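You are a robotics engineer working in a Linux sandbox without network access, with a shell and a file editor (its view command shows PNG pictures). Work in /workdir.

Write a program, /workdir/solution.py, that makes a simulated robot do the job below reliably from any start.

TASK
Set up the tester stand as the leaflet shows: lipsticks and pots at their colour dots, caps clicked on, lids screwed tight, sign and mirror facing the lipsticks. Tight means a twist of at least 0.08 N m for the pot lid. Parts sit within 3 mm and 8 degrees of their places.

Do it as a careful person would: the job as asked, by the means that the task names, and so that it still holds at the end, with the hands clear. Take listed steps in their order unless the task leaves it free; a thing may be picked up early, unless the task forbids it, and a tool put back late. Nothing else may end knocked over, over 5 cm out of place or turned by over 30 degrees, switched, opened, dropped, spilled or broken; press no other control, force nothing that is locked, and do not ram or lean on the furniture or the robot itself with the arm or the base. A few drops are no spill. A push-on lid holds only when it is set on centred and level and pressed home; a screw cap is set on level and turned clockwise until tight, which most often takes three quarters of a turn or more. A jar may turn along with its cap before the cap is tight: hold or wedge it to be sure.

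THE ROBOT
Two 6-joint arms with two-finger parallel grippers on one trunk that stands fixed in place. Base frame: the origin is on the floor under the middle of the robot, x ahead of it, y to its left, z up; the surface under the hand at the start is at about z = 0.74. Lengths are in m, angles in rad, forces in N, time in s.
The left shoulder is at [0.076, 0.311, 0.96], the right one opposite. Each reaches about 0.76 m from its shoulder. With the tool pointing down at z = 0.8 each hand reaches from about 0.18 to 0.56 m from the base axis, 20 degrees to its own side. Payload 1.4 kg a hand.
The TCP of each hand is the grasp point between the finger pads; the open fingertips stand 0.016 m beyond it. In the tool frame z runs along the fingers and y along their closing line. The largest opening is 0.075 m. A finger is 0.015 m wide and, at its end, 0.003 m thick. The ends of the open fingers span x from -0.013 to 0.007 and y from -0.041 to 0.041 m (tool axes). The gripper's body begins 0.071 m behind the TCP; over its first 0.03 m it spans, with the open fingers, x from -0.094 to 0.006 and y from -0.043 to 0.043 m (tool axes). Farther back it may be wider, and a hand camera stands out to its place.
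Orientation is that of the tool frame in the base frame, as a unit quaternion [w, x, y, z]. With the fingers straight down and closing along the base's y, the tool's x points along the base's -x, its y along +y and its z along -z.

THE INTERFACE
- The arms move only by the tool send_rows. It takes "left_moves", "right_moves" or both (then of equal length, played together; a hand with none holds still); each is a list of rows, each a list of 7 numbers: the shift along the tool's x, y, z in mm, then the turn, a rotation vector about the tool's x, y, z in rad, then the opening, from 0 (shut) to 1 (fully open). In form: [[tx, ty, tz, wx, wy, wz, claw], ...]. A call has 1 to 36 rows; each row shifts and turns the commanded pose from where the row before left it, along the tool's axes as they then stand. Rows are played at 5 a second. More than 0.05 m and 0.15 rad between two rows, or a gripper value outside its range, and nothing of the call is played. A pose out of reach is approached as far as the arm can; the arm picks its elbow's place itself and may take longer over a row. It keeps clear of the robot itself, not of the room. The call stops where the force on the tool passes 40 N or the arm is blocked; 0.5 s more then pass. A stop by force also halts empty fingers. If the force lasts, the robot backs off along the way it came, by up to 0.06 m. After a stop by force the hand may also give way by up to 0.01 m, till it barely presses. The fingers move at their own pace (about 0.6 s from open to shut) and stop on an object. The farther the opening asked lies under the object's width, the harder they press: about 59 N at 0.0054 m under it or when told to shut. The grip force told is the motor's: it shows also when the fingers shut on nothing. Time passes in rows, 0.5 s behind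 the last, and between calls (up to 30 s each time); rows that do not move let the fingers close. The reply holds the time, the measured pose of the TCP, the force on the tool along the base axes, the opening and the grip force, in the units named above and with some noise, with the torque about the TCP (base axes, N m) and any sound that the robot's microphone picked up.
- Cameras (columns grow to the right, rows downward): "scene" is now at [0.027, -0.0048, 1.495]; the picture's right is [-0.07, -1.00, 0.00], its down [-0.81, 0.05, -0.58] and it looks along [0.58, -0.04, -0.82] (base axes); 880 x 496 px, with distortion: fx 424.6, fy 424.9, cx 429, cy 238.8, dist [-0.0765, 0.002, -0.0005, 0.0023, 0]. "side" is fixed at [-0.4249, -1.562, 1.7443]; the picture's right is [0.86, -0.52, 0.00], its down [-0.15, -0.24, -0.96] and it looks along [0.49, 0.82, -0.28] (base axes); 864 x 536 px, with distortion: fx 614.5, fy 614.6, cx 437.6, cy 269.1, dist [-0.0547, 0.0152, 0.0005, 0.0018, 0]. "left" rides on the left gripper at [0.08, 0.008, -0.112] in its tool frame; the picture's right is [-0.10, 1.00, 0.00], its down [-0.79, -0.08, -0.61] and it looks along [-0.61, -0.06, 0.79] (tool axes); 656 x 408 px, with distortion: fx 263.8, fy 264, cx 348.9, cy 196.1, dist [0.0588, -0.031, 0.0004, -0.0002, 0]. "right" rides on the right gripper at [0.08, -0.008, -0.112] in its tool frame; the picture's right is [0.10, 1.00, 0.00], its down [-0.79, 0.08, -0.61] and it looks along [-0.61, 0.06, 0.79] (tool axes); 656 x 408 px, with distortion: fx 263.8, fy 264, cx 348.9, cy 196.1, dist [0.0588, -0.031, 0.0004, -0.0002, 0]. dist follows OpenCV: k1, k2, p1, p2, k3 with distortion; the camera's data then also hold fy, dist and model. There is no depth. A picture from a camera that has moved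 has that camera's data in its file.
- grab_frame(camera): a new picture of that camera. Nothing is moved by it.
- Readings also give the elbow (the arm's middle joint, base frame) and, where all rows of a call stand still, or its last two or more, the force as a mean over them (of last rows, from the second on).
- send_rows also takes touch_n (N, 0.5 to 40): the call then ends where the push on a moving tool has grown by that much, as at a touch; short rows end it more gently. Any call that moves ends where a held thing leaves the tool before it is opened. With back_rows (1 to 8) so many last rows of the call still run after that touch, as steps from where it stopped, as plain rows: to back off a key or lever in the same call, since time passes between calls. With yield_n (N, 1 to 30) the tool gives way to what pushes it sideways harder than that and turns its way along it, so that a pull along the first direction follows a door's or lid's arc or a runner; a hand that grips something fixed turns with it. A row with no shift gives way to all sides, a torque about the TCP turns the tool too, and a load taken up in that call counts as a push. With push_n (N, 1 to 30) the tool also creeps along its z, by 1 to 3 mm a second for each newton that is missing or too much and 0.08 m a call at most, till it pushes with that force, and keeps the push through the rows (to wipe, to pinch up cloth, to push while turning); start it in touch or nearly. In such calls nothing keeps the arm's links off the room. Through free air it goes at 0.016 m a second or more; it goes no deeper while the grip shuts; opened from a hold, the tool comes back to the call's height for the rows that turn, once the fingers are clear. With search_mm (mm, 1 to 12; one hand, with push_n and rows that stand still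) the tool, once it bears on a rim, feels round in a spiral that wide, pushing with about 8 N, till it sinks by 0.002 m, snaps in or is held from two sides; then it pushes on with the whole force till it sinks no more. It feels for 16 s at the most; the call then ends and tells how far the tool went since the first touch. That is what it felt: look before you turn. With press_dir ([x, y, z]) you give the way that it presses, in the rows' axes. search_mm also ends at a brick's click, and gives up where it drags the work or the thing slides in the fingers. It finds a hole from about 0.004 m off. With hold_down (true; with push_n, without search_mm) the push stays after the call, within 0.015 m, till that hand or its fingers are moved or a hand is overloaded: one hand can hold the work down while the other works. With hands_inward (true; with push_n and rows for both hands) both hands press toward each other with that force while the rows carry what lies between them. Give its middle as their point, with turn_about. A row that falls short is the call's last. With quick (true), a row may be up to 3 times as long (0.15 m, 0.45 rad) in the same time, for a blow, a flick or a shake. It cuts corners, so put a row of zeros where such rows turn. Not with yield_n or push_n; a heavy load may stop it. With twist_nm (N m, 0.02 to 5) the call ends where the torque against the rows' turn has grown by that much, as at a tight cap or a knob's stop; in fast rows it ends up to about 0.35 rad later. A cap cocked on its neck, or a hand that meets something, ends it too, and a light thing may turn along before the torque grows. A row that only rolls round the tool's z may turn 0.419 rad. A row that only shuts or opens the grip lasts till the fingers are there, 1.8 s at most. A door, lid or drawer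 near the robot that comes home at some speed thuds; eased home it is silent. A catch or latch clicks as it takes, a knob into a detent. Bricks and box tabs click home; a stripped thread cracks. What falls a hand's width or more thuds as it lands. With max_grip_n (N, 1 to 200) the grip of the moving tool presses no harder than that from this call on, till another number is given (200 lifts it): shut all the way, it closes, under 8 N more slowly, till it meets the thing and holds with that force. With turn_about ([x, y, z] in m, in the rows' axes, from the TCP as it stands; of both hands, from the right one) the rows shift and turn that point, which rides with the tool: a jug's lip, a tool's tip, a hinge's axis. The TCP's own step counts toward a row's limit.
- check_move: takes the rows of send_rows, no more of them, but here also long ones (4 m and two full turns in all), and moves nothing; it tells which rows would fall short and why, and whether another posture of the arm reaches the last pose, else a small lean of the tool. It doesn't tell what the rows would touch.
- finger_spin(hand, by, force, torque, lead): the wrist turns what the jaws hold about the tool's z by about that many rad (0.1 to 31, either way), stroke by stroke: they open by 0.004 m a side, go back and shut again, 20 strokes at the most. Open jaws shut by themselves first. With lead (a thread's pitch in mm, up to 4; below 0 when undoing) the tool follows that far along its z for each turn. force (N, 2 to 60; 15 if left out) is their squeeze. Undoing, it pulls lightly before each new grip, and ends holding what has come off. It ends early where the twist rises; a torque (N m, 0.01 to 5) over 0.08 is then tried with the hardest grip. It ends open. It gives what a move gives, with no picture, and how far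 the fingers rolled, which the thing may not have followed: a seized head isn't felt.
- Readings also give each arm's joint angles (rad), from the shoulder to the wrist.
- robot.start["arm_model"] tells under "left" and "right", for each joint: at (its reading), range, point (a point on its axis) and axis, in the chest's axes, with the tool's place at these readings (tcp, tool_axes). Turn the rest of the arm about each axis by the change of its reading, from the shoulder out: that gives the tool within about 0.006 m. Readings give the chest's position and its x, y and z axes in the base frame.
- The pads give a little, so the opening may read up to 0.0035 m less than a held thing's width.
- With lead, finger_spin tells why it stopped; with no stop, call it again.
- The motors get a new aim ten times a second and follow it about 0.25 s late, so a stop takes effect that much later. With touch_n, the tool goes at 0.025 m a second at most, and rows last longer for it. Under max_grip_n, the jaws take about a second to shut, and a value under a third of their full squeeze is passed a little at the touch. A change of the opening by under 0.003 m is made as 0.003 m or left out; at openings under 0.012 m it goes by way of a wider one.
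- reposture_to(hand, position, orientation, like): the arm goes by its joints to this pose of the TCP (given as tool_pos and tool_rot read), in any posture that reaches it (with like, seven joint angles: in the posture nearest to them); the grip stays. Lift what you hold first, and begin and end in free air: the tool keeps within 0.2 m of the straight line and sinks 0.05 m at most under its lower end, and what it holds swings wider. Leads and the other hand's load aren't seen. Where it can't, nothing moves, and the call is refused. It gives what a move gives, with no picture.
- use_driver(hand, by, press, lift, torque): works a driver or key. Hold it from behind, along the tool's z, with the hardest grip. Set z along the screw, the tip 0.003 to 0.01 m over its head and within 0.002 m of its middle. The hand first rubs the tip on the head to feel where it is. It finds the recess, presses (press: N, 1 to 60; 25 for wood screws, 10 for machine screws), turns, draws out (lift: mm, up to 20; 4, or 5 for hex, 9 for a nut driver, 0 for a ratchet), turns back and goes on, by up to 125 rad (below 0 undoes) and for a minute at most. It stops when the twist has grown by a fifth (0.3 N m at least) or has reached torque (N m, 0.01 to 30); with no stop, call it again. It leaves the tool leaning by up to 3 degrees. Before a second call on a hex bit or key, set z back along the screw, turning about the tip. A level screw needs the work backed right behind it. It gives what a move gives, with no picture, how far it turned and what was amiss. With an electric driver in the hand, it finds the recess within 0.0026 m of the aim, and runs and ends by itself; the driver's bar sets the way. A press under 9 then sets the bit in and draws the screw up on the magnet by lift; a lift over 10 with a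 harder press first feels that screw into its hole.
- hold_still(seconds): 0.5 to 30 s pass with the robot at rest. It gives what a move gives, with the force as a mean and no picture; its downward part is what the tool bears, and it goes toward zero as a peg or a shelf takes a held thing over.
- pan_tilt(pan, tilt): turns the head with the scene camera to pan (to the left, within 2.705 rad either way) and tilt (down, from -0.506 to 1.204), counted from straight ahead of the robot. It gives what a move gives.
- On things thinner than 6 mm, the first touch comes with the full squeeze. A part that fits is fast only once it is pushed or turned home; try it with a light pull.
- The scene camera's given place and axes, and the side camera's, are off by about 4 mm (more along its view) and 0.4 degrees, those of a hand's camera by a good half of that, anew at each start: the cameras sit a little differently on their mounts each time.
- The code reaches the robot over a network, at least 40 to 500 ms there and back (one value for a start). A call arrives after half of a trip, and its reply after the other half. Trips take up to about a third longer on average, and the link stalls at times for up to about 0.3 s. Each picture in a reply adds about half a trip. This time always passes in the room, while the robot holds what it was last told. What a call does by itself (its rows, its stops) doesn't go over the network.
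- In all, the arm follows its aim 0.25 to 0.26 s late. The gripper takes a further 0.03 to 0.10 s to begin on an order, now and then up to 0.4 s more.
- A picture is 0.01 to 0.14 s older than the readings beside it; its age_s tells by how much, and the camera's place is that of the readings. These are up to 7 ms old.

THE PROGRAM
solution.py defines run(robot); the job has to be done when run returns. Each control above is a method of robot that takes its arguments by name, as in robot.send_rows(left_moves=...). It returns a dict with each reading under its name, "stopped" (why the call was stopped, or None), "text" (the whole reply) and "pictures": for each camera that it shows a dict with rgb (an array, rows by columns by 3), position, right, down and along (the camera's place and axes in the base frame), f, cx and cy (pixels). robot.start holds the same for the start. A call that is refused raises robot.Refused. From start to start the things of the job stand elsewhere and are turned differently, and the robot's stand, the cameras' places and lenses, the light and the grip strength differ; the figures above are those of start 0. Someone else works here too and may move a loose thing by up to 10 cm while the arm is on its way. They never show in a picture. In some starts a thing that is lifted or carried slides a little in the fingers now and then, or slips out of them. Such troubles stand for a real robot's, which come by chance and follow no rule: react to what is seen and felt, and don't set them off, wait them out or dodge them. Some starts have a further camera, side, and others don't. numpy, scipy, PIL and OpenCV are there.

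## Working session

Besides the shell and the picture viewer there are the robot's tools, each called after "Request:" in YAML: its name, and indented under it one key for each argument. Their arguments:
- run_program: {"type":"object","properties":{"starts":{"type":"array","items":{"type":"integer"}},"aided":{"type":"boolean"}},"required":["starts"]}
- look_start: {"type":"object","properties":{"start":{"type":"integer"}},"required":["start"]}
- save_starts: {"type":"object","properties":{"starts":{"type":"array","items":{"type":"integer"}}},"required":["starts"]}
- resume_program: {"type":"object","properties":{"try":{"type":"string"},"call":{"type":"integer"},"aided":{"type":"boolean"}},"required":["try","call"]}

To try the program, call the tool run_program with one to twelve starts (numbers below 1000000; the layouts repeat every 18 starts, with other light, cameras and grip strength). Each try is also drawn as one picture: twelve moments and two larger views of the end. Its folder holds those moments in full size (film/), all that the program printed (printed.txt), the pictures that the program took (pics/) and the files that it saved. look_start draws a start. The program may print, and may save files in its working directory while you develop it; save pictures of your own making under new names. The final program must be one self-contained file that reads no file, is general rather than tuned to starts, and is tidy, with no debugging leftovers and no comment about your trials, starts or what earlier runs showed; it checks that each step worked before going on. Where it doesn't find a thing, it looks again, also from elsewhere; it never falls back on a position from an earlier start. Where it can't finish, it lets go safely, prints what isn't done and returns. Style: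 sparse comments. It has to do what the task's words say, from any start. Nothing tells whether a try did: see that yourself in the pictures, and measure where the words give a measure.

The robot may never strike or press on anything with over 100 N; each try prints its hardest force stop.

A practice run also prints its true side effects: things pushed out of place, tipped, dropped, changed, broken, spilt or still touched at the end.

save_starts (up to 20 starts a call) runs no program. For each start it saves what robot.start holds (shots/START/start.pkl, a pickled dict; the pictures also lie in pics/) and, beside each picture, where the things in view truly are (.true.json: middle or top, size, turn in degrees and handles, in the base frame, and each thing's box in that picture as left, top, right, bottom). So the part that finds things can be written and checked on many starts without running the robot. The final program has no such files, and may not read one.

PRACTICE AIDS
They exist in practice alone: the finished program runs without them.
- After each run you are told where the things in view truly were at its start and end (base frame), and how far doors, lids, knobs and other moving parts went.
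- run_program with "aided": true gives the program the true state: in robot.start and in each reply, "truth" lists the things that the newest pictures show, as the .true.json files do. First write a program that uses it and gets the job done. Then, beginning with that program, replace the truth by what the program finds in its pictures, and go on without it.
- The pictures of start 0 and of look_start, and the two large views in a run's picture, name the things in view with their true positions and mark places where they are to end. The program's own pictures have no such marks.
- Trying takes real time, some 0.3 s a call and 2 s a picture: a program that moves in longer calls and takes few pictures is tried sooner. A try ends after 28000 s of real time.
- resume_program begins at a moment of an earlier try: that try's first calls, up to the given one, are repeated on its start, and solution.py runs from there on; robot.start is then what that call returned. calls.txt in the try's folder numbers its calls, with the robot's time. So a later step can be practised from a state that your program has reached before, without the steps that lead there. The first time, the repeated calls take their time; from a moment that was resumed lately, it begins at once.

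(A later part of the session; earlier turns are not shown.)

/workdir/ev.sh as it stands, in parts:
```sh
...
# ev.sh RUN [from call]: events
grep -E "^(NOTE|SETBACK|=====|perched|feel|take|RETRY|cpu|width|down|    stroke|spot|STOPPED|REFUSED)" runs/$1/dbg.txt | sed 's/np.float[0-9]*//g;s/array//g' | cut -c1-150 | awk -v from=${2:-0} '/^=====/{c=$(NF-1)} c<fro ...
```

```bash
cd /workdir && cat src/k_hand.py src/l_fit.py
```

```text
# ---------------------------------------------------------------- picking up and setting down

class Hands(Cell):
    def descend(self, arm, depth, step=SLOW):
        if depth > 0:
            arm.line(shifted(arm.pose(), -depth * EZ), step)

    def release(self, arm, opening):
        """Takes the strain off the arm, opens the fingers and draws them back."""
        arm.held, arm.span = None, 0
        arm.relax()
        arm.grip(opening)
        T = arm.pose()
        for back in (0.04, 0.028, 0.015):
            if arm.joints(shifted(T, way_out(T) * back)) is not None:
                return arm.line(shifted(T, way_out(T) * back))

    def see_hold(self, arm, first=False):
        """Looks how the part sits in the fingers; returns the view."""
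        part, view = arm.held, arm.look()
        if part.kind not in HOLDERS and (first or part.kind is not CAPS):
            T, score = fit_shape(part.shape, view, view.tool @ arm.grasped, view.tool[:3, :3] @ arm.level,
                                 (0.004, 0.0003, 0.001), (0.004, 0.015, 0.004))
            print("hold", round(score, 2), (untwist(inv(view.tool) @ T @ inv(arm.hold)) * 1e3).round(1))
            arm.hold = inv(view.tool) @ T
        part.T = view.tool @ arm.hold
        return view

    def see_plate(self, arm):
        """Fits the outline of the held plate, which the camera sees edge on against the table."""
        view, pinch = arm.look(), frame(inv(arm.grasped)[:3, 3])
        T = find_held_plate(arm.held.shape, view, view.tool @ arm.grasped, pinch)
        edges, paints = arm.held.shape.outline(apply(inv(T), view.T[:3, 3]))
        edges = edges[(paints >= 0) & view.sees(apply(T, edges[:, :3]))]
        edges = np.c_[edges[:, :3] - pinch[:3, 3], edges[:, 3:6], -edges[:, 6:]]
        seen, _, share = fit_edges([(view, edges)], T @ pinch, T @ pinch, firmness((0.0005, 0.0005, 0.0005, 0.015, 0.005, 0.015)),
                                   (4, 3, 2, 1.5))
        print("plate", round(share, 2), (untwist(inv(view.tool @ arm.grasped @ pinch) @ seen) * 1e3).round(1))
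        arm.hold = inv(view.tool) @ seen @ inv(pinch)

    def inspect(self, arm, part, seat, plan, thorough):
        """Looks closely at the part, in doubt from several sides; returns the plan as it then stands."""
        arm.opening = OPEN
        T, before = part.T @ plan[1].G, part.T
        self.attempt, height = T, TABLE + (0.125 if part.kind in HOLDERS else 0.088)
        self.travel(arm, arm.model(self.raised(arm, shifted(T, way_out(T) * 0.02), height), 0))
        views = [arm.look()]
        if thorough or self.table.in_sight(part, views[0].T[:3, 3]) < 0.7 or not self.table.spot(part, views):
            if not self.table.spot(part, self.look_round(arm, part, views)):
                raise Setback("the %s is not where it was" % part.kind.name)
        moved = untwist(inv(before) @ part.T)
        if norm(moved[:3]) > 0.003 or norm(moved[3:]) > 0.08 or arm.joints(part.T @ plan[1].G) is None:
            plan = Planner(self.table, arm, part).plan(seat)
        if not plan:
            raise Setback("the %s is out of reach" % part.kind.name)
        return plan

    def approach(self, arm, part, grasp, sure):
        """Brings the open fingers round the part; unless it is sure to be there, gives up where it does not show."""
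        arm.opening = grasp.opening
        T = self.attempt = part.T @ grasp.G
        self.travel(arm, shifted(T, way_out(T) * 0.045))
        for back in (0.02, 0, 0.018, 0):
            if arm.line(shifted(part.T @ grasp.G, way_out(T) * back), learn=back > 0):
                raise Setback("the hand was stopped near the " + part.kind.name)
            if not self.table.sharpen(part, arm.look()) and not sure:
                print("NOTE doubt")
                return False
            miss = untwist(inv(arm.pose()) @ part.T @ grasp.G)
            if not back: print("miss", (miss * 1e3).round(1))
            if norm(miss[:3]) < 3 * MM:
                break
        return True

    def draw_plate(self, arm, T):
        """Tips the plate toward the slant of the fingers as they close, and draws it out of its holder."""
        slant = T[:3, 2] * (1, 1, 0)
        arm.line(shifted(arm.pose(), -0.022 * slant), CREEP)
        arm.grip(0, THE_SIGN.squeeze)
        print("pinch", arm.width, (arm.pose() - T)[:3, 3], arm.force)
        for _ in range(2):
            arm.line(shifted(T, 0.032 * EZ - 0.04 * slant), CREEP)
            print("drawn", (arm.pose() - T)[:3, 3], arm.width, arm.force)
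            if arm.pose()[2, 3] > T[2, 3] + 0.018:
                break

    def take(self, arm, part, seat, plan):
        """Grasps and lifts the part; returns the plan as it stands after a close look."""
        for thorough in (False, True):
            plan = self.inspect(arm, part, seat, plan, thorough)
            grasp = plan[1]
            print("take", part.kind.name, round(plan[0], 2), plan[3], "lean", np.degrees(np.arctan2(-grasp.square[2, 0], -grasp.square[2, 2])).round(), "skew", grasp.skew, grasp.opening, grasp.height)
            if self.approach(arm, part, grasp, thorough):
                break
        miss = untwist(inv(arm.pose()) @ part.T @ grasp.G)
        if part.kind in HOLDERS:
            self.draw_plate(arm, part.T @ grasp.G)
        width = arm.grip(0, 200 if part.kind in HOLDERS else part.kind.squeeze)
        print("width", width, arm.reply[arm.name + "_gripper_force"])
        if not max(grasp.width - 0.0045, 0.0015) < width < grasp.width + (0.005 if grasp.width > 0.04 else 0.002):
            self.release(arm, min(grasp.opening, round(width + 0.014, 3)))
            raise Setback("the grip missed the " + part.kind.name)
        part.seat, arm.held, arm.span, arm.slipped = None, part, width, False
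        arm.hold = twist(miss * (1, 0, 1, 0, 1, 0)) @ inv(grasp.square)
        up = unit(arm.pose()[2, :3] * (1, 0, 1))
        arm.grasped, arm.level = arm.hold, np.c_[np.cross(EY, up), EY, up]
        self.see_hold(arm, True)
        arm.line(shifted(arm.pose(), 0.018 * EZ), learn=True)
        return plan

    def put_aside(self, arm):
        """Empties the hand; a part that it still holds is set down at a free spot, level as it is."""
        part, arm.span = arm.held, 0
        if part and arm.grip(0, part.kind.squeeze) > 0.002:
            R = levelled(part.shape, (arm.pose() @ arm.hold)[:3, :3])
            spot = Planner(self.table, arm, part).free_spots()[0]
            goals = [posed(part.shape, spot + part.shape.height(R) * EZ, rot(spin * EZ) @ R) for spin in SPINS]
            self.set_down(arm, min(goals, key=lambda goal: awkwardness(arm, goal @ inv(arm.hold)) or 9))
        elif part:
            self.table.parts.remove(part)
        arm.held = None

    def set_down(self, arm, goal):
        part = arm.held
        self.travel(arm, shifted(goal, 0.018 * EZ) @ inv(arm.hold))
        arm.line(shifted(goal, -2.5 * MM * EZ) @ inv(arm.hold))
        print("down", (untwist(inv(goal) @ arm.pose() @ arm.hold) * 1e3).round(1))
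        self.release(arm, round(arm.width + 0.013, 3))
        part.T = goal


# ---------------------------------------------------------------- seating parts

STROKE = 3.6


class Mouth:
    """Where a point of a held part's foot first meets its seat, and the tool's poses about that place (in mm)."""

    def __init__(self, job, arm, seat, spin, point=np.zeros(3)):
        self.job, self.arm, self.point = job, arm, frame(point)
        self.rim = seat.T @ upright(0, 0, seat.depth, spin) @ self.point
        self.T = job.table.stand @ self.rim

    def look(self):
        self.T = self.job.see_stand(self.job.see_hold(self.arm) if self.arm.held else self.arm.look()) @ self.rim

    def at(self, up, aside=np.zeros(3), turn=np.zeros(3)):
        return frame(self.T[:3, 3] + (aside + up * EZ) * MM, rot(turn) @ self.T[:3, :3]) @ inv(self.arm.hold @ self.point)

    def offset(self):
        return (self.arm.pose() @ self.arm.hold @ self.point - self.T)[:3, 3] / MM

    def height(self):
        return self.offset()[2]

    def aside(self):
        return norm(self.offset()[:2])

    def report(self, tag):
        print("   ", tag, self.offset().round(1), (rotvec((self.arm.pose() @ self.arm.hold)[:3, :3] @ self.T[:3, :3].T) * 1e3).round(0), self.arm.force, self.arm.width)


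class Fitter(Hands):
    def reach(self, arm, seat):
        """How many mm the held part goes in before the fingers have to let go."""
        return min(seat.depth, apply(inv(arm.hold), hand_points(round(arm.width, 3)))[:, 2].min() - 2.5 * MM) / MM

    def tipping(self, arm, seat, spin, tried):
        """The seat's mouth, the side toward which the held part is best tipped over it, and that turn."""
        obstacles, width, options = self.table.obstacles(arm.held), round(arm.width, 3), []
        for more, quarters, share in itertools.product((0, 0.8, -0.8, 1.6, -1.6) if arm.held.shape.round else (0,), (0, 2, 1, -1), (1, 0.6, 0.3)):
            mouth = Mouth(self, arm, seat, spin + more)
            bearing = heading(arm.base - mouth.T[:3, 3])
            if not arm.held.shape.round:
                bearing -= wrap(bearing - heading(mouth.T[:3, 0]) - np.pi / 4, np.pi / 2)
            side = rot((bearing + quarters * np.pi / 2) * EZ)[:, 0]
            tip = np.cross(EZ, side) * min(0.2, 0.005 / width) * share
            poses = mouth.at(-6, turn=tip), mouth.at(10, turn=tip), mouth.at(-6)
            if all(arm.joints(T) is not None for T in poses):
                q = arm.joints(poses[0])
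                gap = min(clearance(apply(poses[0], hand_points(width)), obstacles, 0.007), arm.room(q) - 0.015,
                          clearance(apply(poses[2], hand_points(width + 0.009)), obstacles, 0.007) + 0.003)
                cost = 0.1 * (quarters != 0) + 0.1 * (quarters % 2) + 0.15 * abs(more) + 0.15 * sum(side @ other > 0.9 for other in tried)
                options.append((cost - share - 150 * gap + 3 * max(0.9 - q[2], 0), mouth, side, tip))
        return min(options, key=lambda option: option[0])[1:] if options else (Mouth(self, arm, seat, spin), EX, np.zeros(3))

    def insert(self, arm, seat, spin):
        """Dips the foot's low edge into the seat, shoves it against the wall there, and rights the part as it sinks."""
        tried, width = [], arm.width / MM
        for short, vigour in ((3.5, 0.85), (3.5, 1.3), (0.27 * width, 0.85), (2, 1.3), (0.2 * width, 1.3)):
            mouth, side, tip = self.tipping(arm, seat, spin, tried)
            print("    tip", norm(tip).round(2), side.round(1), round(heading(mouth.rim[:3, 0]) - spin, 1))
            self.travel(arm, mouth.at(18, -short * side, tip))
            mouth.look()
            arm.move([mouth.at(7, -short * side, tip)], CREEP, learn=True)
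            arm.move([mouth.at(-2, -short * side, tip)], CREEP)
            mouth.report("touch")
            if 4.5 < mouth.height() < 14:
                print("NOTE slid")
                slid = (1 - mouth.height()) * MM * arm.pose()[2, :3] * (1, 0, 1)
                arm.hold, arm.grasped = shifted(arm.hold, slid), shifted(arm.grasped, slid)
            touched = mouth.height()
            shove, down = arm.wrist_step(vigour * arm.width * side), arm.nearest(mouth.at(-1, turn=tip)) - arm.nearest(mouth.at(0, turn=tip))
            bearing = arm.command + np.clip(0.5 - touched, 0, 2.5) * down
            arm.send([bearing + a * shove + b * down
                      for a, b in ((0, 0), (0.4, 0), (0.7, 0), (1, 0), (1, 0), (1, 2), (1, 4), (1, 4), (0.5, 4), (0.2, 4))])
            mouth.report("shoved")
            if mouth.height() < np.clip(touched, 0.8, 4.5) - 2.5 and mouth.aside() < 8:
                reach = self.reach(arm, seat)
                arm.move([mouth.at(-min(8, reach), turn=tip / 2), mouth.at(-reach - 0.5)], CREEP)
                mouth.report("end")
                if mouth.height() < (-6 if tried else -0.6 * reach) and mouth.aside() < 6:
                    return
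            print("RETRY")
            tried.append(side)
            arm.move([shifted(arm.pose(), (12 - min(mouth.height(), 0)) * MM * EZ)], SLOW)
        raise Setback("the %s does not go in" % seat.kind.name)

    def slot_in(self, arm, seat, spin):
        """Lands one corner of the plate on the rail, shoves it into the slot and to the slot's end, and lowers the rest."""
        half, end = seat.kind.shape.size[0] / 2, np.sign(arm.hold[0, 0])
        mouth = Mouth(self, arm, seat, spin, end * half * EX)
        along, side = end * mouth.T[:3, 0], -self.table.stand[:3, 1]
        dip, tip = np.cross(EZ, along) * 0.006 / half, np.cross(EZ, side) * 0.22
        for short, onward in ((3, 5), (4, 7), (2, 9), (5.5, 7), (1, 11), (4, 9)):
            self.travel(arm, mouth.at(25, -35 * side))
            mouth.look()
            self.see_plate(arm)
            aside = -short * side - 5 * along
            arm.line(mouth.at(20, aside, dip + tip))
            mouth.look()
            arm.move([mouth.at(9, aside, dip + tip)], CREEP, learn=True)
            mouth.report("hover")
            arm.move([mouth.at(-7, aside, dip + tip)], CREEP)
            mouth.report("touch")
            shove = arm.wrist_step(0.012 * side)
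            for up, turn, share in ((-7, dip + tip, 1), (-9, dip + tip / 2, 0.7), (-11, dip, 0.3), (-11, dip, 0)):
                arm.drive([arm.nearest(mouth.at(up, -5 * along, turn)) + share * shove], CREEP)
                mouth.report("shoved")
            if mouth.height() < -5.5 and abs(mouth.offset() @ side) < 5.5:
                shove = arm.wrist_step(onward * MM * along)
                for up, turn in ((-12, dip), (-14, dip / 2), (-16, 0 * dip)):
                    arm.drive([arm.nearest(mouth.at(up, turn=turn)) + shove], CREEP)
                    mouth.report("end")
                arm.move([mouth.at(-seat.depth / MM - 4)], CREEP)
                mouth.report("home")
                if (arm.pose() @ arm.hold - mouth.T)[2, 3] < -0.012 and mouth.height() < -12 and abs(mouth.offset() @ side) < 5.5:
                    return
            print("RETRY")
            arm.line(shifted(arm.pose(), 0.03 * EZ), CREEP)
        raise Setback("the %s does not go in" % seat.kind.name)

    def wound_back(self, arm, seat):
        """The mouth of a lid's seat, turned so that the wrist has a whole stroke before it."""
        mouths = [Mouth(self, arm, seat, spin) for spin in np.arange(0, 2 * np.pi, 0.05)]
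        return min(mouths, key=lambda mouth: 9 if (q := arm.joints(mouth.at(0))) is None else abs(arm.side * q[5] + STROKE / 2))

    def start_thread(self, arm, seat, spin):
        """Sets the lid on its pot and turns it for one stroke; if it does not sink, it is turned back and set on anew."""
        mouth, turns = self.wound_back(arm, seat), np.linspace(0.3, STROKE, 12)
        for last in (False, False, True):
            self.travel(arm, mouth.at(20))
            mouth.look()
            arm.move([mouth.at(7)], CREEP, learn=True)
            mouth.look()
            arm.line(mouth.at(3), CREEP)
            mouth.report("hover")
            arm.move([mouth.at(-7)], CREEP)
            mouth.report("down")
            landed = mouth.height()
            arm.move([mouth.at(-7 - 0.45 * turn, turn=-turn * EZ) for turn in turns], SLOW)
            mouth.report("turned")
            if mouth.height() < -1.8 or mouth.height() < (5 if last else min(landed, 6) - 1) and mouth.aside() < 2.5 + last:
                return
            print("RETRY")
            arm.move([mouth.at(landed - 2, turn=-turn * EZ) for turn in (*turns[::-1], -0.1)], SLOW)
        raise Setback("the lid does not find its thread")

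    def tighten(self, arm, seat):
        """Turns the lid on, stroke by stroke; it is tight when the wrist trails by what a twist of some 0.2 N m takes."""
        arm.hold = inv(Grasp(*LIDS.holds[0], pointing(0, 0)).square)
        mouth = self.wound_back(arm, seat)
        for _ in range(5):
            arm.opening = 0.05
            self.travel(arm, mouth.at(20))
            mouth.look()
            arm.move([mouth.at(5, turn=0.02 * EZ)], SLOW)
            friction = arm.side * (arm.q - arm.command)[5]
            arm.line(mouth.at(-3.5))
            turn = strain = 0
            if abs(arm.grip(0, 30) - LID.size[0]) < 1.8 * MM:
                mouth.report("gripped")
                while turn < STROKE and strain < 0.03:
                    turn += 0.25 if strain < 0.016 else 0.1
                    arm.move([mouth.at(-4.5, turn=-turn * EZ)], SLOW)
                    strain = max(strain - 0.004, arm.side * (arm.command - arm.q)[5] - friction)
                    if strain > 0.017: print("      ", round(turn, 2), round(strain * 1e3), arm.reply[arm.name + "_wrist_torque"][2], mouth.offset().round(1))
            print("    stroke", turn, round(friction * 1e3), round(strain * 1e3), arm.width)
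            gone = arm.width < 0.031
            self.release(arm, 0.05)
            if gone:
                self.table.parts.remove(self.table.sitter(seat))
                raise Setback("the lid is not on its pot")
            if strain >= 0.03:
                return True
        return False

    def snap(self, arm, snaps):
        """Pushes ever harder on the cap in the fingers; tells whether a further snap has been heard."""
        arm.grip(0)
        for force in (10, 16, 20, 24, 28):
            if arm.snaps == snaps:
                arm.push(-force * EZ)
                print("    pushed", force, arm.force)
        return arm.snaps > snaps

    def press_on(self, arm, seat, spin):
        """Threads the cap over the stick and its tube, and pushes until it is heard to snap."""
        mouth, snaps = Mouth(self, arm, seat, spin), arm.snaps
        for _ in range(4):
            self.travel(arm, mouth.at(22))
            mouth.look()
            arm.move([mouth.at(8)], CREEP, learn=True)
            mouth.look()
            for depth in (14, 27, 36, 43):
                arm.line(mouth.at(-depth), CREEP)
                mouth.report(depth)
                if mouth.height() > 9 - depth:
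                    break
            if mouth.height() < -26 and self.snap(arm, snaps):
                mouth.report("snapped")
                return
            print("RETRY")
            arm.line(mouth.at(10), CREEP)
        raise Setback("the cap does not snap on")

    def feel_for_cap(self, arm, seat):
        """A cap that has dropped over its lipstick hardly shows, so the fingers feel for it, and push it home."""
        cap = Part(CAPS, self.table.stand @ seat.T)
        plan = Planner(self.table, arm, cap).to_seat(seat)
        if plan:
            arm.opening, T = plan[1].opening, seat.T @ plan[1].G
            self.travel(arm, shifted(self.table.stand @ T, way_out(self.table.stand @ T) * 0.045))
            for back in (0.02, 0):
                goal = self.see_stand(arm.look()) @ T
                arm.line(shifted(goal, way_out(goal) * back))
            print("feel", arm.grip(0.015, CAPS.squeeze, 3))
            if arm.width > 0.0175:
                print("NOTE felt cap", self.snap(arm, arm.snaps))
                self.table.parts.append(Part(CAPS, self.table.stand @ seat.T, seat))
            self.release(arm, 0.029)
```

```bash
cd /workdir && cat src/m_job.py src/z_dev.py
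```

```text
# ---------------------------------------------------------------- the job

class Job(Fitter):
    def __init__(self, robot):
        super().__init__(robot)
        self.tight, self.troubles, self.patience, self.capping = set(), 0, 36, None

    def prepare(self):
        for arm in self.arms.values():
            arm.anchor()
            arm.opening = OPEN
            self.park(arm)
        view = self.locate_stand()
        for arm in self.arms.values():
            self.sight_fingers(arm)
            self.sight_stand(arm, SIGHTS)
            self.table.identify([view] + self.survey(arm), kinds_for(arm))

    def shift_stand(self, goal):
        plans = [plan for arm in self.arms.values() if (plan := plan_shift(self.table, arm, goal))]
        if not plans:
            raise Setback("the stand is out of reach")
        cost, arm, path, grip, opening, width = min(plans, key=lambda plan: plan[0])
        print("stand grip", arm.name, cost, grip[:3, 3], np.degrees(np.arccos(-grip[2, 2])), width)
        arm.opening = opening
        self.travel(arm, shifted(path[0] @ grip, 0.03 * EZ))
        for height in (0.018, 0):
            arm.line(shifted(self.see_stand(arm.look()) @ grip, height * EZ))
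        miss = (arm.pose() - self.see_stand(arm.look()) @ grip)[:3, 3]
        print("stand miss", miss)
        if miss[2] > 0.008 or abs(arm.grip(0) - width) > 0.005:
            self.release(arm, min(opening, round(arm.width + 0.012, 3)))
            raise Setback("the grip missed the stand")
        try:
            arm.line(shifted(arm.pose(), 0.016 * EZ))
            arm.move([shifted(T @ grip, 0.018 * EZ) for T in path[1:]], 0.02)
        finally:
            self.descend(arm, arm.pose()[2, 3] - grip[2, 3] - TABLE)
            self.release(arm, opening)

    def bring_stand(self):
        goal = work_place(self.table)
        for tolerance in (0.012, 0.012, 0.015, 0.02, 0.02, 0.025):
            off = untwist(inv(goal) @ self.table.stand)
            print("stand off", off)
            if norm(off[:2]) < tolerance and abs(off[5]) < 0.12:
                break
            try:
                self.shift_stand(goal)
            except Setback as setback:
                print(setback)
            self.locate_stand()
        for arm in self.arms.values():
            self.sight_stand(arm, SIGHTS[:3])

    def shows_in(self, arm, seat):
        if seat.kind in HOLDERS:
            return self.table.seated(seat, [self.locate_stand()])
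        views = self.look_round(arm, Part(seat.kind, self.table.stand @ seat.T), [arm.look()])
        return self.table.seated(seat, self.aligned(views))

    def fit(self, arm, seat, spin):
        """Brings the held part into the seat; as long as it stays in the hand, a setback is tried again."""
        way = {LIDS: self.start_thread, CAPS: self.press_on, THE_SIGN: self.slot_in, THE_MIRROR: self.slot_in}
        for tries_left in (1, 0):
            try:
                return way.get(seat.kind, self.insert)(arm, seat, spin)
            except Setback as setback:
                print("SETBACK in fit:", setback)
                if not tries_left or not arm.span:
                    raise
                self.locate_stand()

    def place(self, arm, part, seat, plan):
        """Moves the part to its seat, or to where it can be taken better."""
        _, grasp, goal, final = self.take(arm, part, seat, plan)
        self.attempt = goal @ grasp.square
        if not final:
            return self.set_down(arm, goal)
        spin = heading((inv(self.table.stand @ seat.T) @ goal)[:3, 0])
        self.capping = seat if part.kind is CAPS else None
        self.fit(arm, seat, spin)
        self.release(arm, round(grasp.width + 0.009, 3))
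        part.T, part.seat = self.table.stand @ seat.T @ upright(0, 0, 0, spin), seat
        if not seat.beneath and not self.shows_in(arm, seat):
            part.seat = None
            raise Setback("the %s is not in its seat" % part.kind.name)

    def bring(self, arm, part, seat, plan):
        for _ in range(5):
            print("=====", seat.kind.name, arm.name, "call", len(self.robot.log) - 1, self.robot.clock)
            self.place(arm, part, seat, plan)
            plan = not part.seat and Planner(self.table, arm, part).plan(seat)
            if not plan:
                break

    def easiest(self, parts, targets):
        """The arm, part, seat and plan of the easiest move of one of these parts toward its target."""
        best = None
        for arm in sorted(self.arms.values(), key=lambda arm: arm.name != parts[0].kind.hand):
            for part in sorted(parts, key=lambda part: (list(targets).index(part.kind), norm(part.middle() - arm.base))):
                plan = Planner(self.table, arm, part).plan(targets[part.kind])
                if plan and (not best or plan[0] < best[3][0]):
                    best = arm, part, targets[part.kind], plan
                if best and best[3][0] < 1.2:
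                    break
            if best:
                break
        return best

    def choose(self, seats):
        """The next move toward one of these seats; what has fallen on the stand comes first."""
        targets, usual = {seat.kind: seat for seat in seats[::-1]}, self.table.margin
        parts = [part for kind in targets for part in self.table.loose(kind)]
        fallen = [part for part in parts if not part.seat and self.table.on_stand(part)]
        for group, margin in ((fallen, usual), (fallen, min(usual, -2 * MM)), (parts, usual)):
            self.table.margin = margin
            if choice := group and self.easiest(group, targets):
                return choice
        return None

    def lost(self, seats):
        """Whether a part for one of these seats is missing."""
        return any(self.table.missing(seat.kind) and not (seat.kind is CAPS and self.table.loose(CAPS)) for seat in seats)

    def look_again(self, seats):
        """Empties the hands and finds the stand and the parts anew; after trouble, also in their seats and far off."""
        table, arm, thorough = self.table, self.arms[seats[0].kind.hand], self.troubles > 0
        sights = [(*hand.pose()[:2, 3], azimuth) for hand in self.arms.values() if hand.held for azimuth in (-20, 20)]
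        for hand in self.arms.values():
            self.put_aside(hand)
        self.make_room(seats[0].kind)
        views, suspect = [self.locate_stand()], self.open_seats(seats) if thorough else []
        if thorough:
            views += self.aligned(self.scan(arm, [(*apply(table.stand, x * EX)[:2], azimuth) for x, azimuth in ALONG_STAND]))
            sights += [(x, -y * arm.side, 0) for x, y in OUTSKIRTS]
        for seat in [seat for seat in suspect if seat.kind is LIDS]:
            if not table.seated(seat.beneath, views) and not table.seated(seat, views):
                table.parts.remove(table.sitter(seat.beneath))
                suspect.append(seat.beneath)
        table.identify(views + self.survey(arm, sights), kinds_for(arm), suspect)

    def make_room(self, kind):
        """The plate on this side may hide or hem in a part; once the lids are on, it can go to the sign's slot early."""
        seats = [SPARE_SLOT, *STEPS[-1]]
        stuck = kind not in HOLDERS and self.troubles > (3 if kind.hand == THE_MIRROR.hand else 7)
        if stuck and len(self.tight) == LIDS.count and not any(map(self.table.sitter, seats + STEPS[-2])):
            if choice := self.choose([seat for seat in seats if seat.kind.hand == kind.hand]):
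                self.bring(*choice)

    def open_seats(self, seats):
        return [seat for seat in seats if not self.table.sitter(seat) and (not seat.beneath or self.table.sitter(seat.beneath))]

    def loose_lids(self, seats):
        return [seat for seat in seats if seat.kind is LIDS and self.table.sitter(seat) and seat not in self.tight]

    def screw_down(self, arm, seat):
        """A lid that turns without end lies upside down, and is taken off again."""
        if self.tighten(arm, seat):
            self.tight.add(seat)
        else:
            print("NOTE flipped lid")
            lid, self.patience = self.table.sitter(seat), self.patience - 1
            lid.T, lid.seat = shifted(lid.flipped(), seat.depth * EZ), None

    def fill(self, seats):
        """Fills the seats, looking again after each setback, until troubles pile up without progress."""
        kind, self.troubles = seats[0].kind, 0
        arm, unsure = self.arms[kind.hand], kind is CAPS or self.lost(seats)
        for _ in range(8 * len(seats) + 12):
            wanted, self.attempt = self.open_seats(seats), None
            if not wanted and not self.loose_lids(seats) or self.troubles > 9 or self.patience <= 0:
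                break
            self.table.margin = (2 if self.troubles < 4 else -2 if self.troubles < 6 else -5) * MM
            try:
                if unsure:
                    self.look_again(wanted or seats)
                    if self.capping in wanted:
                        self.feel_for_cap(arm, self.capping)
                    unsure = False
                    mark(self)
                elif lids := self.loose_lids(seats):
                    self.screw_down(arm, lids[0])
                elif choice := self.choose(wanted):
                    self.bring(*choice)
                    self.troubles = 0 if choice[1].seat else self.troubles + 1
                else:
                    self.troubles += 1
                    raise Setback("no %s is in sight and in reach" % wanted[0].kind.name)
            except Setback as setback:
                print("SETBACK", setback, "call", len(self.robot.log) - 1)
                self.table.failures += [] if self.attempt is None else [self.attempt]
                self.troubles, self.patience, unsure = self.troubles + 1, self.patience - 1, True
        self.clear_hands(self.put_aside)

    def undone(self):
        seats = [seat for step in STEPS for seat in step]
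        if not self.table:
            return ["everything"]
        return ([seat.kind.name + " not in place" for seat in seats if not self.table.sitter(seat)]
                + ["lid not tight"] * len(self.loose_lids(seats)))

    def clear_hands(self, *actions):
        for arm, action in itertools.product(self.arms.values(), actions):
            try:
                action(arm)
            except Setback as setback:
                print("While clearing the hands:", setback)


def run(robot):
    job = Job(robot)
    try:
        job.prepare()
        job.bring_stand()
        for seats in STEPS[:-2] * 2 + STEPS[-2:] * 2:
            mark(job)
            job.fill(seats)
    except (Setback, robot.Refused) as trouble:
        print("Had to stop:", trouble)
    job.clear_hands(job.put_aside, job.park)
    say("Not done: " + "; ".join(job.undone()) if job.undone() else "The tester stand is set up.")
_print, _dbg, _rec = print, None, [None]


def print(*a):
    global _dbg
    _dbg = _dbg or open('dbg.txt', 'w')
    _print(*a, file=_dbg, flush=True)


class Recorder:
    """Development only: keeps every call and reply."""
    def __init__(s, robot):
        s.robot, s.Refused, s.log = robot, robot.Refused, []
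        s.start, s.clock = robot.start, robot.start['clock']
        s.truth = robot.start.get('truth')
        s.log.append(('start', {}, s.pack(robot.start)))
    def pack(s, r):
        r = dict(r)
        r['pictures'] = {c: {**p, 'rgb': cv2.imencode('.png', p['rgb'])[1]} for c, p in (r.get('pictures') or {}).items() if c != 'side'}
        return r
    def __getattr__(s, name):
        def call(**k):
            try: r = getattr(s.robot, name)(**k)
            except s.Refused as e:
                print('REFUSED', name, e); raise
            s.log.append((name, k, s.pack(r)))
            if r.get('truth') and k.get('camera') == 'scene': s.truth = r['truth']
            s.clock = r.get('clock', getattr(s, 'clock', 0))
            if r.get('stopped'): print('STOPPED', len(s.log) - 1, r['stopped'])
            if 'out of reach' in r['text']: print('SHORT', len(s.log) - 1, [l for l in r['text'].split('\n') if 'out of reach' in l][0][55:])
            for line in r['text'].split('\n'):
                if 'sound' in line or 'hear' in line: print('SOUND', len(s.log) - 1, line)
            return r
        return call


_run = run


def run(robot):
    import pickle, traceback, time
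    np.set_printoptions(precision=4, suppress=True, linewidth=170)
    rec = _rec[0] = Recorder(robot)
    try:
        _run(rec)
    except Exception:
        print(traceback.format_exc()); _print(traceback.format_exc()[-600:])
    finally:
        print('cpu', round(time.process_time()), 'calls', len(rec.log))
        pickle.dump(rec.log, open('log.pkl', 'wb'))


def say(*a):
    print(*a); _print(*a)


_marks = [None]


def mark(job):
    n = getattr(job, 'base', 0) + len(job.robot.log) - 1
    if n != _marks[0]:
        _marks[0] = n; save_state(job, 'c%04d' % n)


def keep_views(views):
    import pickle
    with open('views.pkl', 'ab') as f:
        pickle.dump((len(_rec[0].log) - 1, [{**{k: x for k, x in v.__dict__.items() if k not in ('rgb', 'free')}, 'png': cv2.imencode('.png', v.rgb)[1], 'free': cv2.imencode('.png', v.free)[1]} for v in views]), f)


def save_state(job, name):
    import pickle
    t, seats = job.table, [s for step in STEPS for s in step] + [SPARE_SLOT]
    pickle.dump(dict(new=True, tight=[seats.index(s) for s in job.tight],
        arms={h: dict(x=a.x, lag=a.lag, command=a.command, opening=a.opening, q=a.q, width=a.width, sightings=job.sightings[a],
                      held=a.held and t.parts.index(a.held), hold=getattr(a, 'hold', None), grasped=getattr(a, 'grasped', None), aim=a.aim) for h, a in job.arms.items()},
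        base=getattr(job, 'base', 0) + len(job.robot.log) - 1, active=job.active and job.active.name, head=job.head, stands=job.stands,
        table={k: v for k, v in t.__dict__.items() if k != 'parts'},
        parts=[(p.kind.name, p.T, p.seat and seats.index(p.seat)) for p in t.parts]), open(name + '.state', 'wb'))
    print('STATE', name, 'call', getattr(job, 'base', 0) + len(job.robot.log) - 1, job.robot.clock)


def load_state(job, pattern='*/*'):
    import pickle, glob
    found = [(sum(norm(v['q'] - job.arms[h].q) for h, v in d['arms'].items()), f, d) for f in sorted(glob.glob('/workdir/runs/' + pattern + '.state'))[::-1] for d in [pickle.load(open(f, 'rb'))]]
    gap, f, d = min(found, key=lambda x: x[0])
    print('LOADED', f, gap)
    job.base = d.get('base', 0)
    seats = [s for step in STEPS for s in step] + [SPARE_SLOT]
    job.tight = {seats[i] for i in d.get('tight', ())}
    t = job.table = Table.__new__(Table)
    t.failures = []; t.handy = {}; t.margin = 2 * MM; t.__dict__.update(d['table']); t.parts = []
    for name, T, seat in d['parts']:
        if name == 'hoop': continue
        t.parts.append(Part([k for k in KINDS if k.name == name][0], T)); t.parts[-1].seat = None if seat is None else seats[seat]
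    for h, v in d['arms'].items():
        a = job.arms[h]; a.tune(v['x']); job.sightings[a] = v['sightings']
        a.lag, a.command, a.opening, a.q, a.width, a.hold = v['lag'] if d.get('new') else a.lag, v['command'], v['opening'], v['q'], v['width'], v['hold']
        a.grasped, a.aim = v.get('grasped'), v.get('aim', forward(a.side, a.command))
        a.held = None if v['held'] is None else t.parts[v['held']]
    job.active, job.head, job.stands = job.arms.get(d['active']), d['head'], d['stands']


_fit_shape, _fits = fit_shape, []


def fit_shape(shape, view, T, *a, **k):
    import pickle, inspect
    out = _fit_shape(shape, view, T, *a, **k)
    name = [x.name for x in KINDS if x.shape.bodies is shape.bodies][0]
    with open('fits.pkl', 'ab') as f:
        pickle.dump(dict(who=inspect.stack(0)[1].function, name=name, T0=T, T=out[0], call=_rec[0] and len(_rec[0].log) - 1,
                         view={k: v for k, v in view.__dict__.items() if k not in ('rgb', 'free')}, free=cv2.imencode('.png', view.free)[1]), f)
    return out
```

```bash
cd /workdir && grep -n -B60 -A40 "SETBACK in fit" runs/044_start36/dbg.txt | sed 's/np.float[0-9]*//g;s/array//g' | cut -c1-150
```

```text
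284-    tip 0.2 [-0.7  0.7  0. ] 0.0
285-hold 0.55 [ 0.2  0.   0.2  0.2 -1.3 -0. ]
286-stand 0.84 [-0.4 -1.4  0.2 -1.3  1.5 -1.4]
287-    touch [ 2.9 -3.  -1.6] [-148. -135.   -4.] [-0.7 -1.   2.5] 0.0178
288-    shoved [ 0.9 -2.7 -7.9] [-150. -128.   -6.] [ 0.9 -0.6  1.9] 0.0178
289-    end [  0.6  -1.1 -16.6] [-4. -1. -0.] [-4.6  2.9  0.8] 0.0178
290-stand 0.86 [-0.1  1.3  0.6 -0.3  0.4 -0.5]
291-stand 0.91 [ 0.5 -1.6 -0.7 -0.3  2.5 -5. ]
292-stand 0.71 [ 0.   2.3 -0.1  0.3  0.1  7.6]
293-seated red lipstick 0.58 0.61 [0. 0. 0.] [0.   0.05]
294-===== brown lipstick left call 590 1109.5
295-spot 1 brown lipstick 0.55 0.55 [2. 0. 0.] 0
296-take brown lipstick 1.66 True lean 5.0 skew 0.0 0.033 0.023
297-sharpen 0.53 1.0 [-1.5736  0.0241  0.1878]
298-sharpen 0.52 1.0 [-0.7901  0.2488  0.1579]
299-miss [ 2.3 -0.2  0.2 -1.6  2.9 -4.3]
300-width 0.018 17.2
301-hold 0.43 [-1.9  0.   0.   0.1  1.2 -0. ]
302-    tip 0.2 [-0.5  0.9  0. ] -0.0
303-hold 0.38 [-1.3 -0.  -0.1 -0.2  1.4  0. ]
304-stand 0.74 [ 0.7 -2.   0.8 -0.2 -0.9 -4. ]
305-    touch [ 0.4 -4.4 -1.7] [-182.  -91.   -6.] [0.8 0.  1.8] 0.018
306-    shoved [-0.4 -4.1 -8.4] [-178.  -89.   -7.] [-1.3  0.7  2.3] 0.018
307-    end [ -0.4  -2.1 -14.9] [-11.  -3.  -5.] [-5.4  8.3  0. ] 0.018
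308-stand 0.77 [ 0.4  1.2  1.4  0.2 -1.4  0.1]
309-stand 0.9 [-0.3 -0.4  0.7 -0.3  0.6 -1.7]
310-stand 0.81 [ 0.4  0.2  0.3 -0.2 -0.3  1. ]
311-seated brown lipstick 0.53 0.53 [0. 0. 0.] [0. 0.]
312-STATE c0617 call 617 1165.9
313-found sign 0.56 [0.654 0.188 0.796] [0. 0. 1.] False
314-found cap 0.83 [0.604 0.294 0.756] [0.2  0.98 0.  ] False
315-found cap 0.81 [0.574 0.17  0.756] [ 0.15 -0.99  0.  ] False
316-found cap 0.77 [0.605 0.224 0.756] [-0.22  0.98  0.  ] False
317-found cap 0.66 [0.578 0.11  0.756] [-0.62 -0.78  0.  ] False
318-found cap 0.62 [0.529  0.109  0.7675] [0. 0. 1.] False
319-STATE c0630 call 630 1196.4
320-===== cap left call 630 1196.4
321-spot 1 cap 0.72 0.71 [ 0. -2.  0.] 0
322-take cap 0.6 True lean 15.0 skew 0.0 0.034 0.028
323-sharpen 0.6 1.0 [-1.      2.     -0.3909]
324-sharpen 0.58 1.0 [-1.     -1.     -0.1402]
325-miss [ 0.3  0.1  0.1  0.7 -0.   3.2]
326-width 0.0185 14.9
327-hold 0.42 [-7.7 -0.   2.1  0.   0.  -0. ]
328-stand 0.91 [-0.2  0.2 -0.4 -1.2  1.4  0.2]
329-stand 0.89 [-0.4 -0.2 -0.1 -0.7  0.  -1.3]
330-    14 [ 4.4 -7.7 -4. ] [-28. -18.  -3.] [-1.  -0.1 11. ] 0.0185
331-RETRY
332-stand 0.94 [ 0.  -0.6 -0.2 -0.8  0.1 -1. ]
333-stand 0.91 [-0.3  0.2 -0.5 -0.9  0.  -0.7]
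334-    14 [ 5.9 -7.4 -3.6] [-21. -20.  -2.] [-0.3 -0.1 11.9] 0.0185
335-RETRY
336-stand 0.93 [ 0.9 -0.4 -0.3 -1.3 -0.2 -0.6]
337-stand 0.93 [-0.1 -0.5 -0.3 -1.3  0.7 -1.8]
338-    14 [ 5.4 -6.8 -3.6] [-22. -15.   2.] [0.8 1.2 9.2] 0.0185
339-RETRY
340-stand 0.94 [-0.7  1.  -0.6 -1.3  0.3  3. ]
341-stand 0.92 [-0.  -0.8 -0.5 -0.9  0.7 -2.7]
342-    14 [ 4.8 -7.4 -3.7] [-28. -22.  -2.] [-0.4  0.   9.2] 0.0185
343-RETRY
344:SETBACK in fit: the cap does not snap on
345-stand 0.96 [ 0.1 -0.6  0.1 -1.   0.2 -3.2]
346-stand 0.95 [-0.7  0.4 -0.4 -1.2  0.1  2.1]
347-    14 [ 4.5 -7.8 -3.6] [-27. -19.  -6.] [0.1 0.6 9.2] 0.0185
348-RETRY
349-stand 0.93 [ 0.7 -0.6 -0.1 -1.   0.4 -3.8]
350-stand 0.91 [-1.1  0.7 -0.5 -1.   0.   2.8]
351-    14 [ 5.2 -7.7 -3.6] [-28. -20.  -3.] [-0.9  0.5  8.4] 0.0185
352-RETRY
353-stand 0.96 [ 0.3 -0.4 -0.5 -1.2  0.9 -0.1]
354-stand 0.92 [ 0.7 -0.1 -0.  -0.7  0.2 -1.7]
355-    14 [ -0.1   0.1 -14. ] [-0.  3.  2.] [0.6 0.2 2.5] 0.0185
356-    27 [  3.4  -3.6 -23.1] [-14. -10.   2.] [-0.2 -0.2  4.3] 0.0185
357-    36 [  1.7  -2.5 -34.5] [-9. -5.  2.] [0.3 0.2 2.4] 0.0185
358-    43 [  3.4  -4.5 -39.2] [-15. -10.   1.] [ 0.7 -1.5  3.8] 0.0185
359-    pushed 10 [ 2.2 -2.2 10.8]
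360-SOUND 693 heard: snap
361-    pushed 16 [ 1.3 -1.1 18.2]
362-    snapped [  0.6  -5.  -42.2] [-18.  -4.  -2.] [ 1.3 -1.1 18.2] 0.0178
363-===== cap left call 696 1288.0
364-spot 1 cap 0.61 0.61 [-2.  1.  0.] 0
365-take cap 1.82 False lean -100.0 skew 0.0 0.034 0.028
366-sharpen 0.65 1.0 [0. 0. 0.]
367-sharpen 0.63 1.0 [-1.      0.      0.0096]
368-miss [ 3.2  1.3  0.5 -0.1  1.   0.9]
369-sharpen 0.63 1.0 [ 2.      0.     -0.0176]
370-sharpen 0.62 1.0 [-2.     -1.     -0.1008]
371-miss [ 0.5  2.5  1.8 -2.4  0.   1.5]
372-width 0.0185 13.9
373-hold 0.37 [-0.  0.  0.  0. -0.  0.]
374-down [-2.3  1.7 -0.7 -7.4  4.2  6.3]
375-===== cap left call 716 1331.2
376-spot 1 cap 0.57 0.46 [1. 1. 0.] 0
377-take cap 3.07 False lean -45.0 skew 0.0 0.034 0.028
378-sharpen 0.42 1.0 [-1.     -1.     -0.0129]
379-sharpen 0.45 1.0 [0. 0. 0.]
380-miss [  1.1  -2.7  -0.7 -35.9  -1.2 -37.4]
381-width 0.0185 10.3
382-hold 0.19 [ 0.7  0.  -0.7 -0.  -0.   0. ]
383-down [-0.4  3.2  3.6  9.3 -4.1  8.7]
384-===== cap left call 732 1355.3
```

```bash
cd /workdir && for s in 38 41 42; do echo "### $s"; grep -n -B8 -A6 "SETBACK the arm" runs/044_start$s/dbg.txt | sed 's/np.float[0-9]*//g;s/array//g' | cut -c1-250; done; cat dg.py
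```

```text
### 38
322-sharpen 0.82 1.0 [-1.      0.     -0.0123]
323-miss [ 1.8  1.  -0.9 -0.1  0.8  0.7]
324-width 0.0189 14.9
325-hold 0.77 [-0. -0. -0. -0.  0.  0.]
326-down [ 1.2 -3.9 -0.4 -0.9  2.3 -9.1]
327-===== cap left call 604 1419.3
328-SHORT 610 n: row 10 (row 10: the arm would meet the robot's body; short by 0.003 m and 0.07 rad)
329-REFUSED reposture_to it found no way there; nothing moved
330:SETBACK the arm was stopped on its way: the arm fell short call 610
331-stand 0.88 [-0.2 -1.1 -0.8 -1.1  0.9  0. ]
332-stand 0.67 [ 0.2 -0.2 -0.4 -0.6 -1.7  1.5]
333-stand 0.88 [-1.   1.7 -0.5 -1.8  0.4  1.3]
334-stand 0.64 [ 2.4 -0.1  0.3 -0.  -0.4 -3.1]
335-found sign 0.45 [0.6688 0.1952 0.796 ] [0. 0. 1.] False
336-found cap 0.64 [0.577 0.286 0.756] [-0.41  0.91  0.  ] False
### 41
403-sharpen 0.72 1.0 [ 1.      0.     -0.0676]
404-miss [  0.5   2.3   0.2   0.5  -0.9 -51.6]
405-width 0.0186 11.9
406-hold 0.65 [ 0.  0. -0. -0. -0. -0.]
407-down [  0.1  -3.    0.8   6.    0.1 -10.6]
408-===== cap left call 767 1403.5
409-SHORT 773 n: row 9 (row 9: the arm would meet the robot's body; short by 0.003 m and 0.087 rad)
410-REFUSED reposture_to it found no way there; nothing moved
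411:SETBACK the arm was stopped on its way: the arm fell short call 773
412-stand 0.82 [ 0.   0.  -0.4 -1.1  0.9 -0.3]
413-stand 0.66 [-0.7 -1.8 -1.4 -0.6 -1.   0.8]
414-stand 0.82 [-1.5  1.6 -1.2 -1.6  0.1  4. ]
415-stand 0.59 [ 3.7 -0.3 -0.6 -0.1  0.2 -5.8]
416-found sign 0.52 [0.662  0.1951 0.796 ] [0. 0. 1.] False
417-found cap 0.52 [0.306 0.299 0.75 ] [-0.2  -0.98  0.  ] False
### 42
416-sharpen 0.85 1.0 [0. 0. 0.]
417-miss [ -1.2   1.   -1.3  -5.2   7.  -43.6]
418-width 0.0193 12.8
419-hold 0.71 [ 1.  0.  0.  0. -0. -0.]
420-down [ -0.1  -4.6   0.6  -2.7   2.8 -14.8]
421-===== cap left call 760 1430.9
422-SHORT 766 n: row 10 (row 10: the arm would meet the robot's body; short by 0.003 m and 0.052 rad)
423-STOPPED 767 stopped (left hand): the arm was blocked (arm near the robot's body); the commanded pose is now the measured one
424:SETBACK the arm was stopped on its way: the arm fell short call 767
425-stand 0.88 [-0.3 -0.4 -0.3 -0.8  2.  -2.8]
426-stand 0.66 [-0.1 -0.2  0.3 -0.1 -0.5 -2.2]
427-stand 0.81 [0.3 0.3 0.1 0.6 0.  5. ]
428-stand 0.55 [ 0.6 -0.1 -0.3 -0.2 -0.3 -4.2]
429-found sign 0.5 [0.65   0.1963 0.796 ] [0. 0. 1.] False
430-found cap 0.67 [0.613 0.11  0.756] [-0.1  1.   0. ] False
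import sys,glob,re
d=glob.glob(f'/workdir/runs/{sys.argv[1]}*')[0];a,b=int(sys.argv[2]),int(sys.argv[3]);n=0
for l in open(d+'/dbg.txt'):
    m=re.match(r'=====.* call (\d+)',l)
    if m: n=int(m[1])
    if a<=n<=b and not l.startswith(('STATE','stand 0','SHORT')+tuple(sys.argv[4:])): print(re.sub(r'(\d\.\d{3})\d+',r'\1',re.sub(' +',' ',l.rstrip()))[:150])
```

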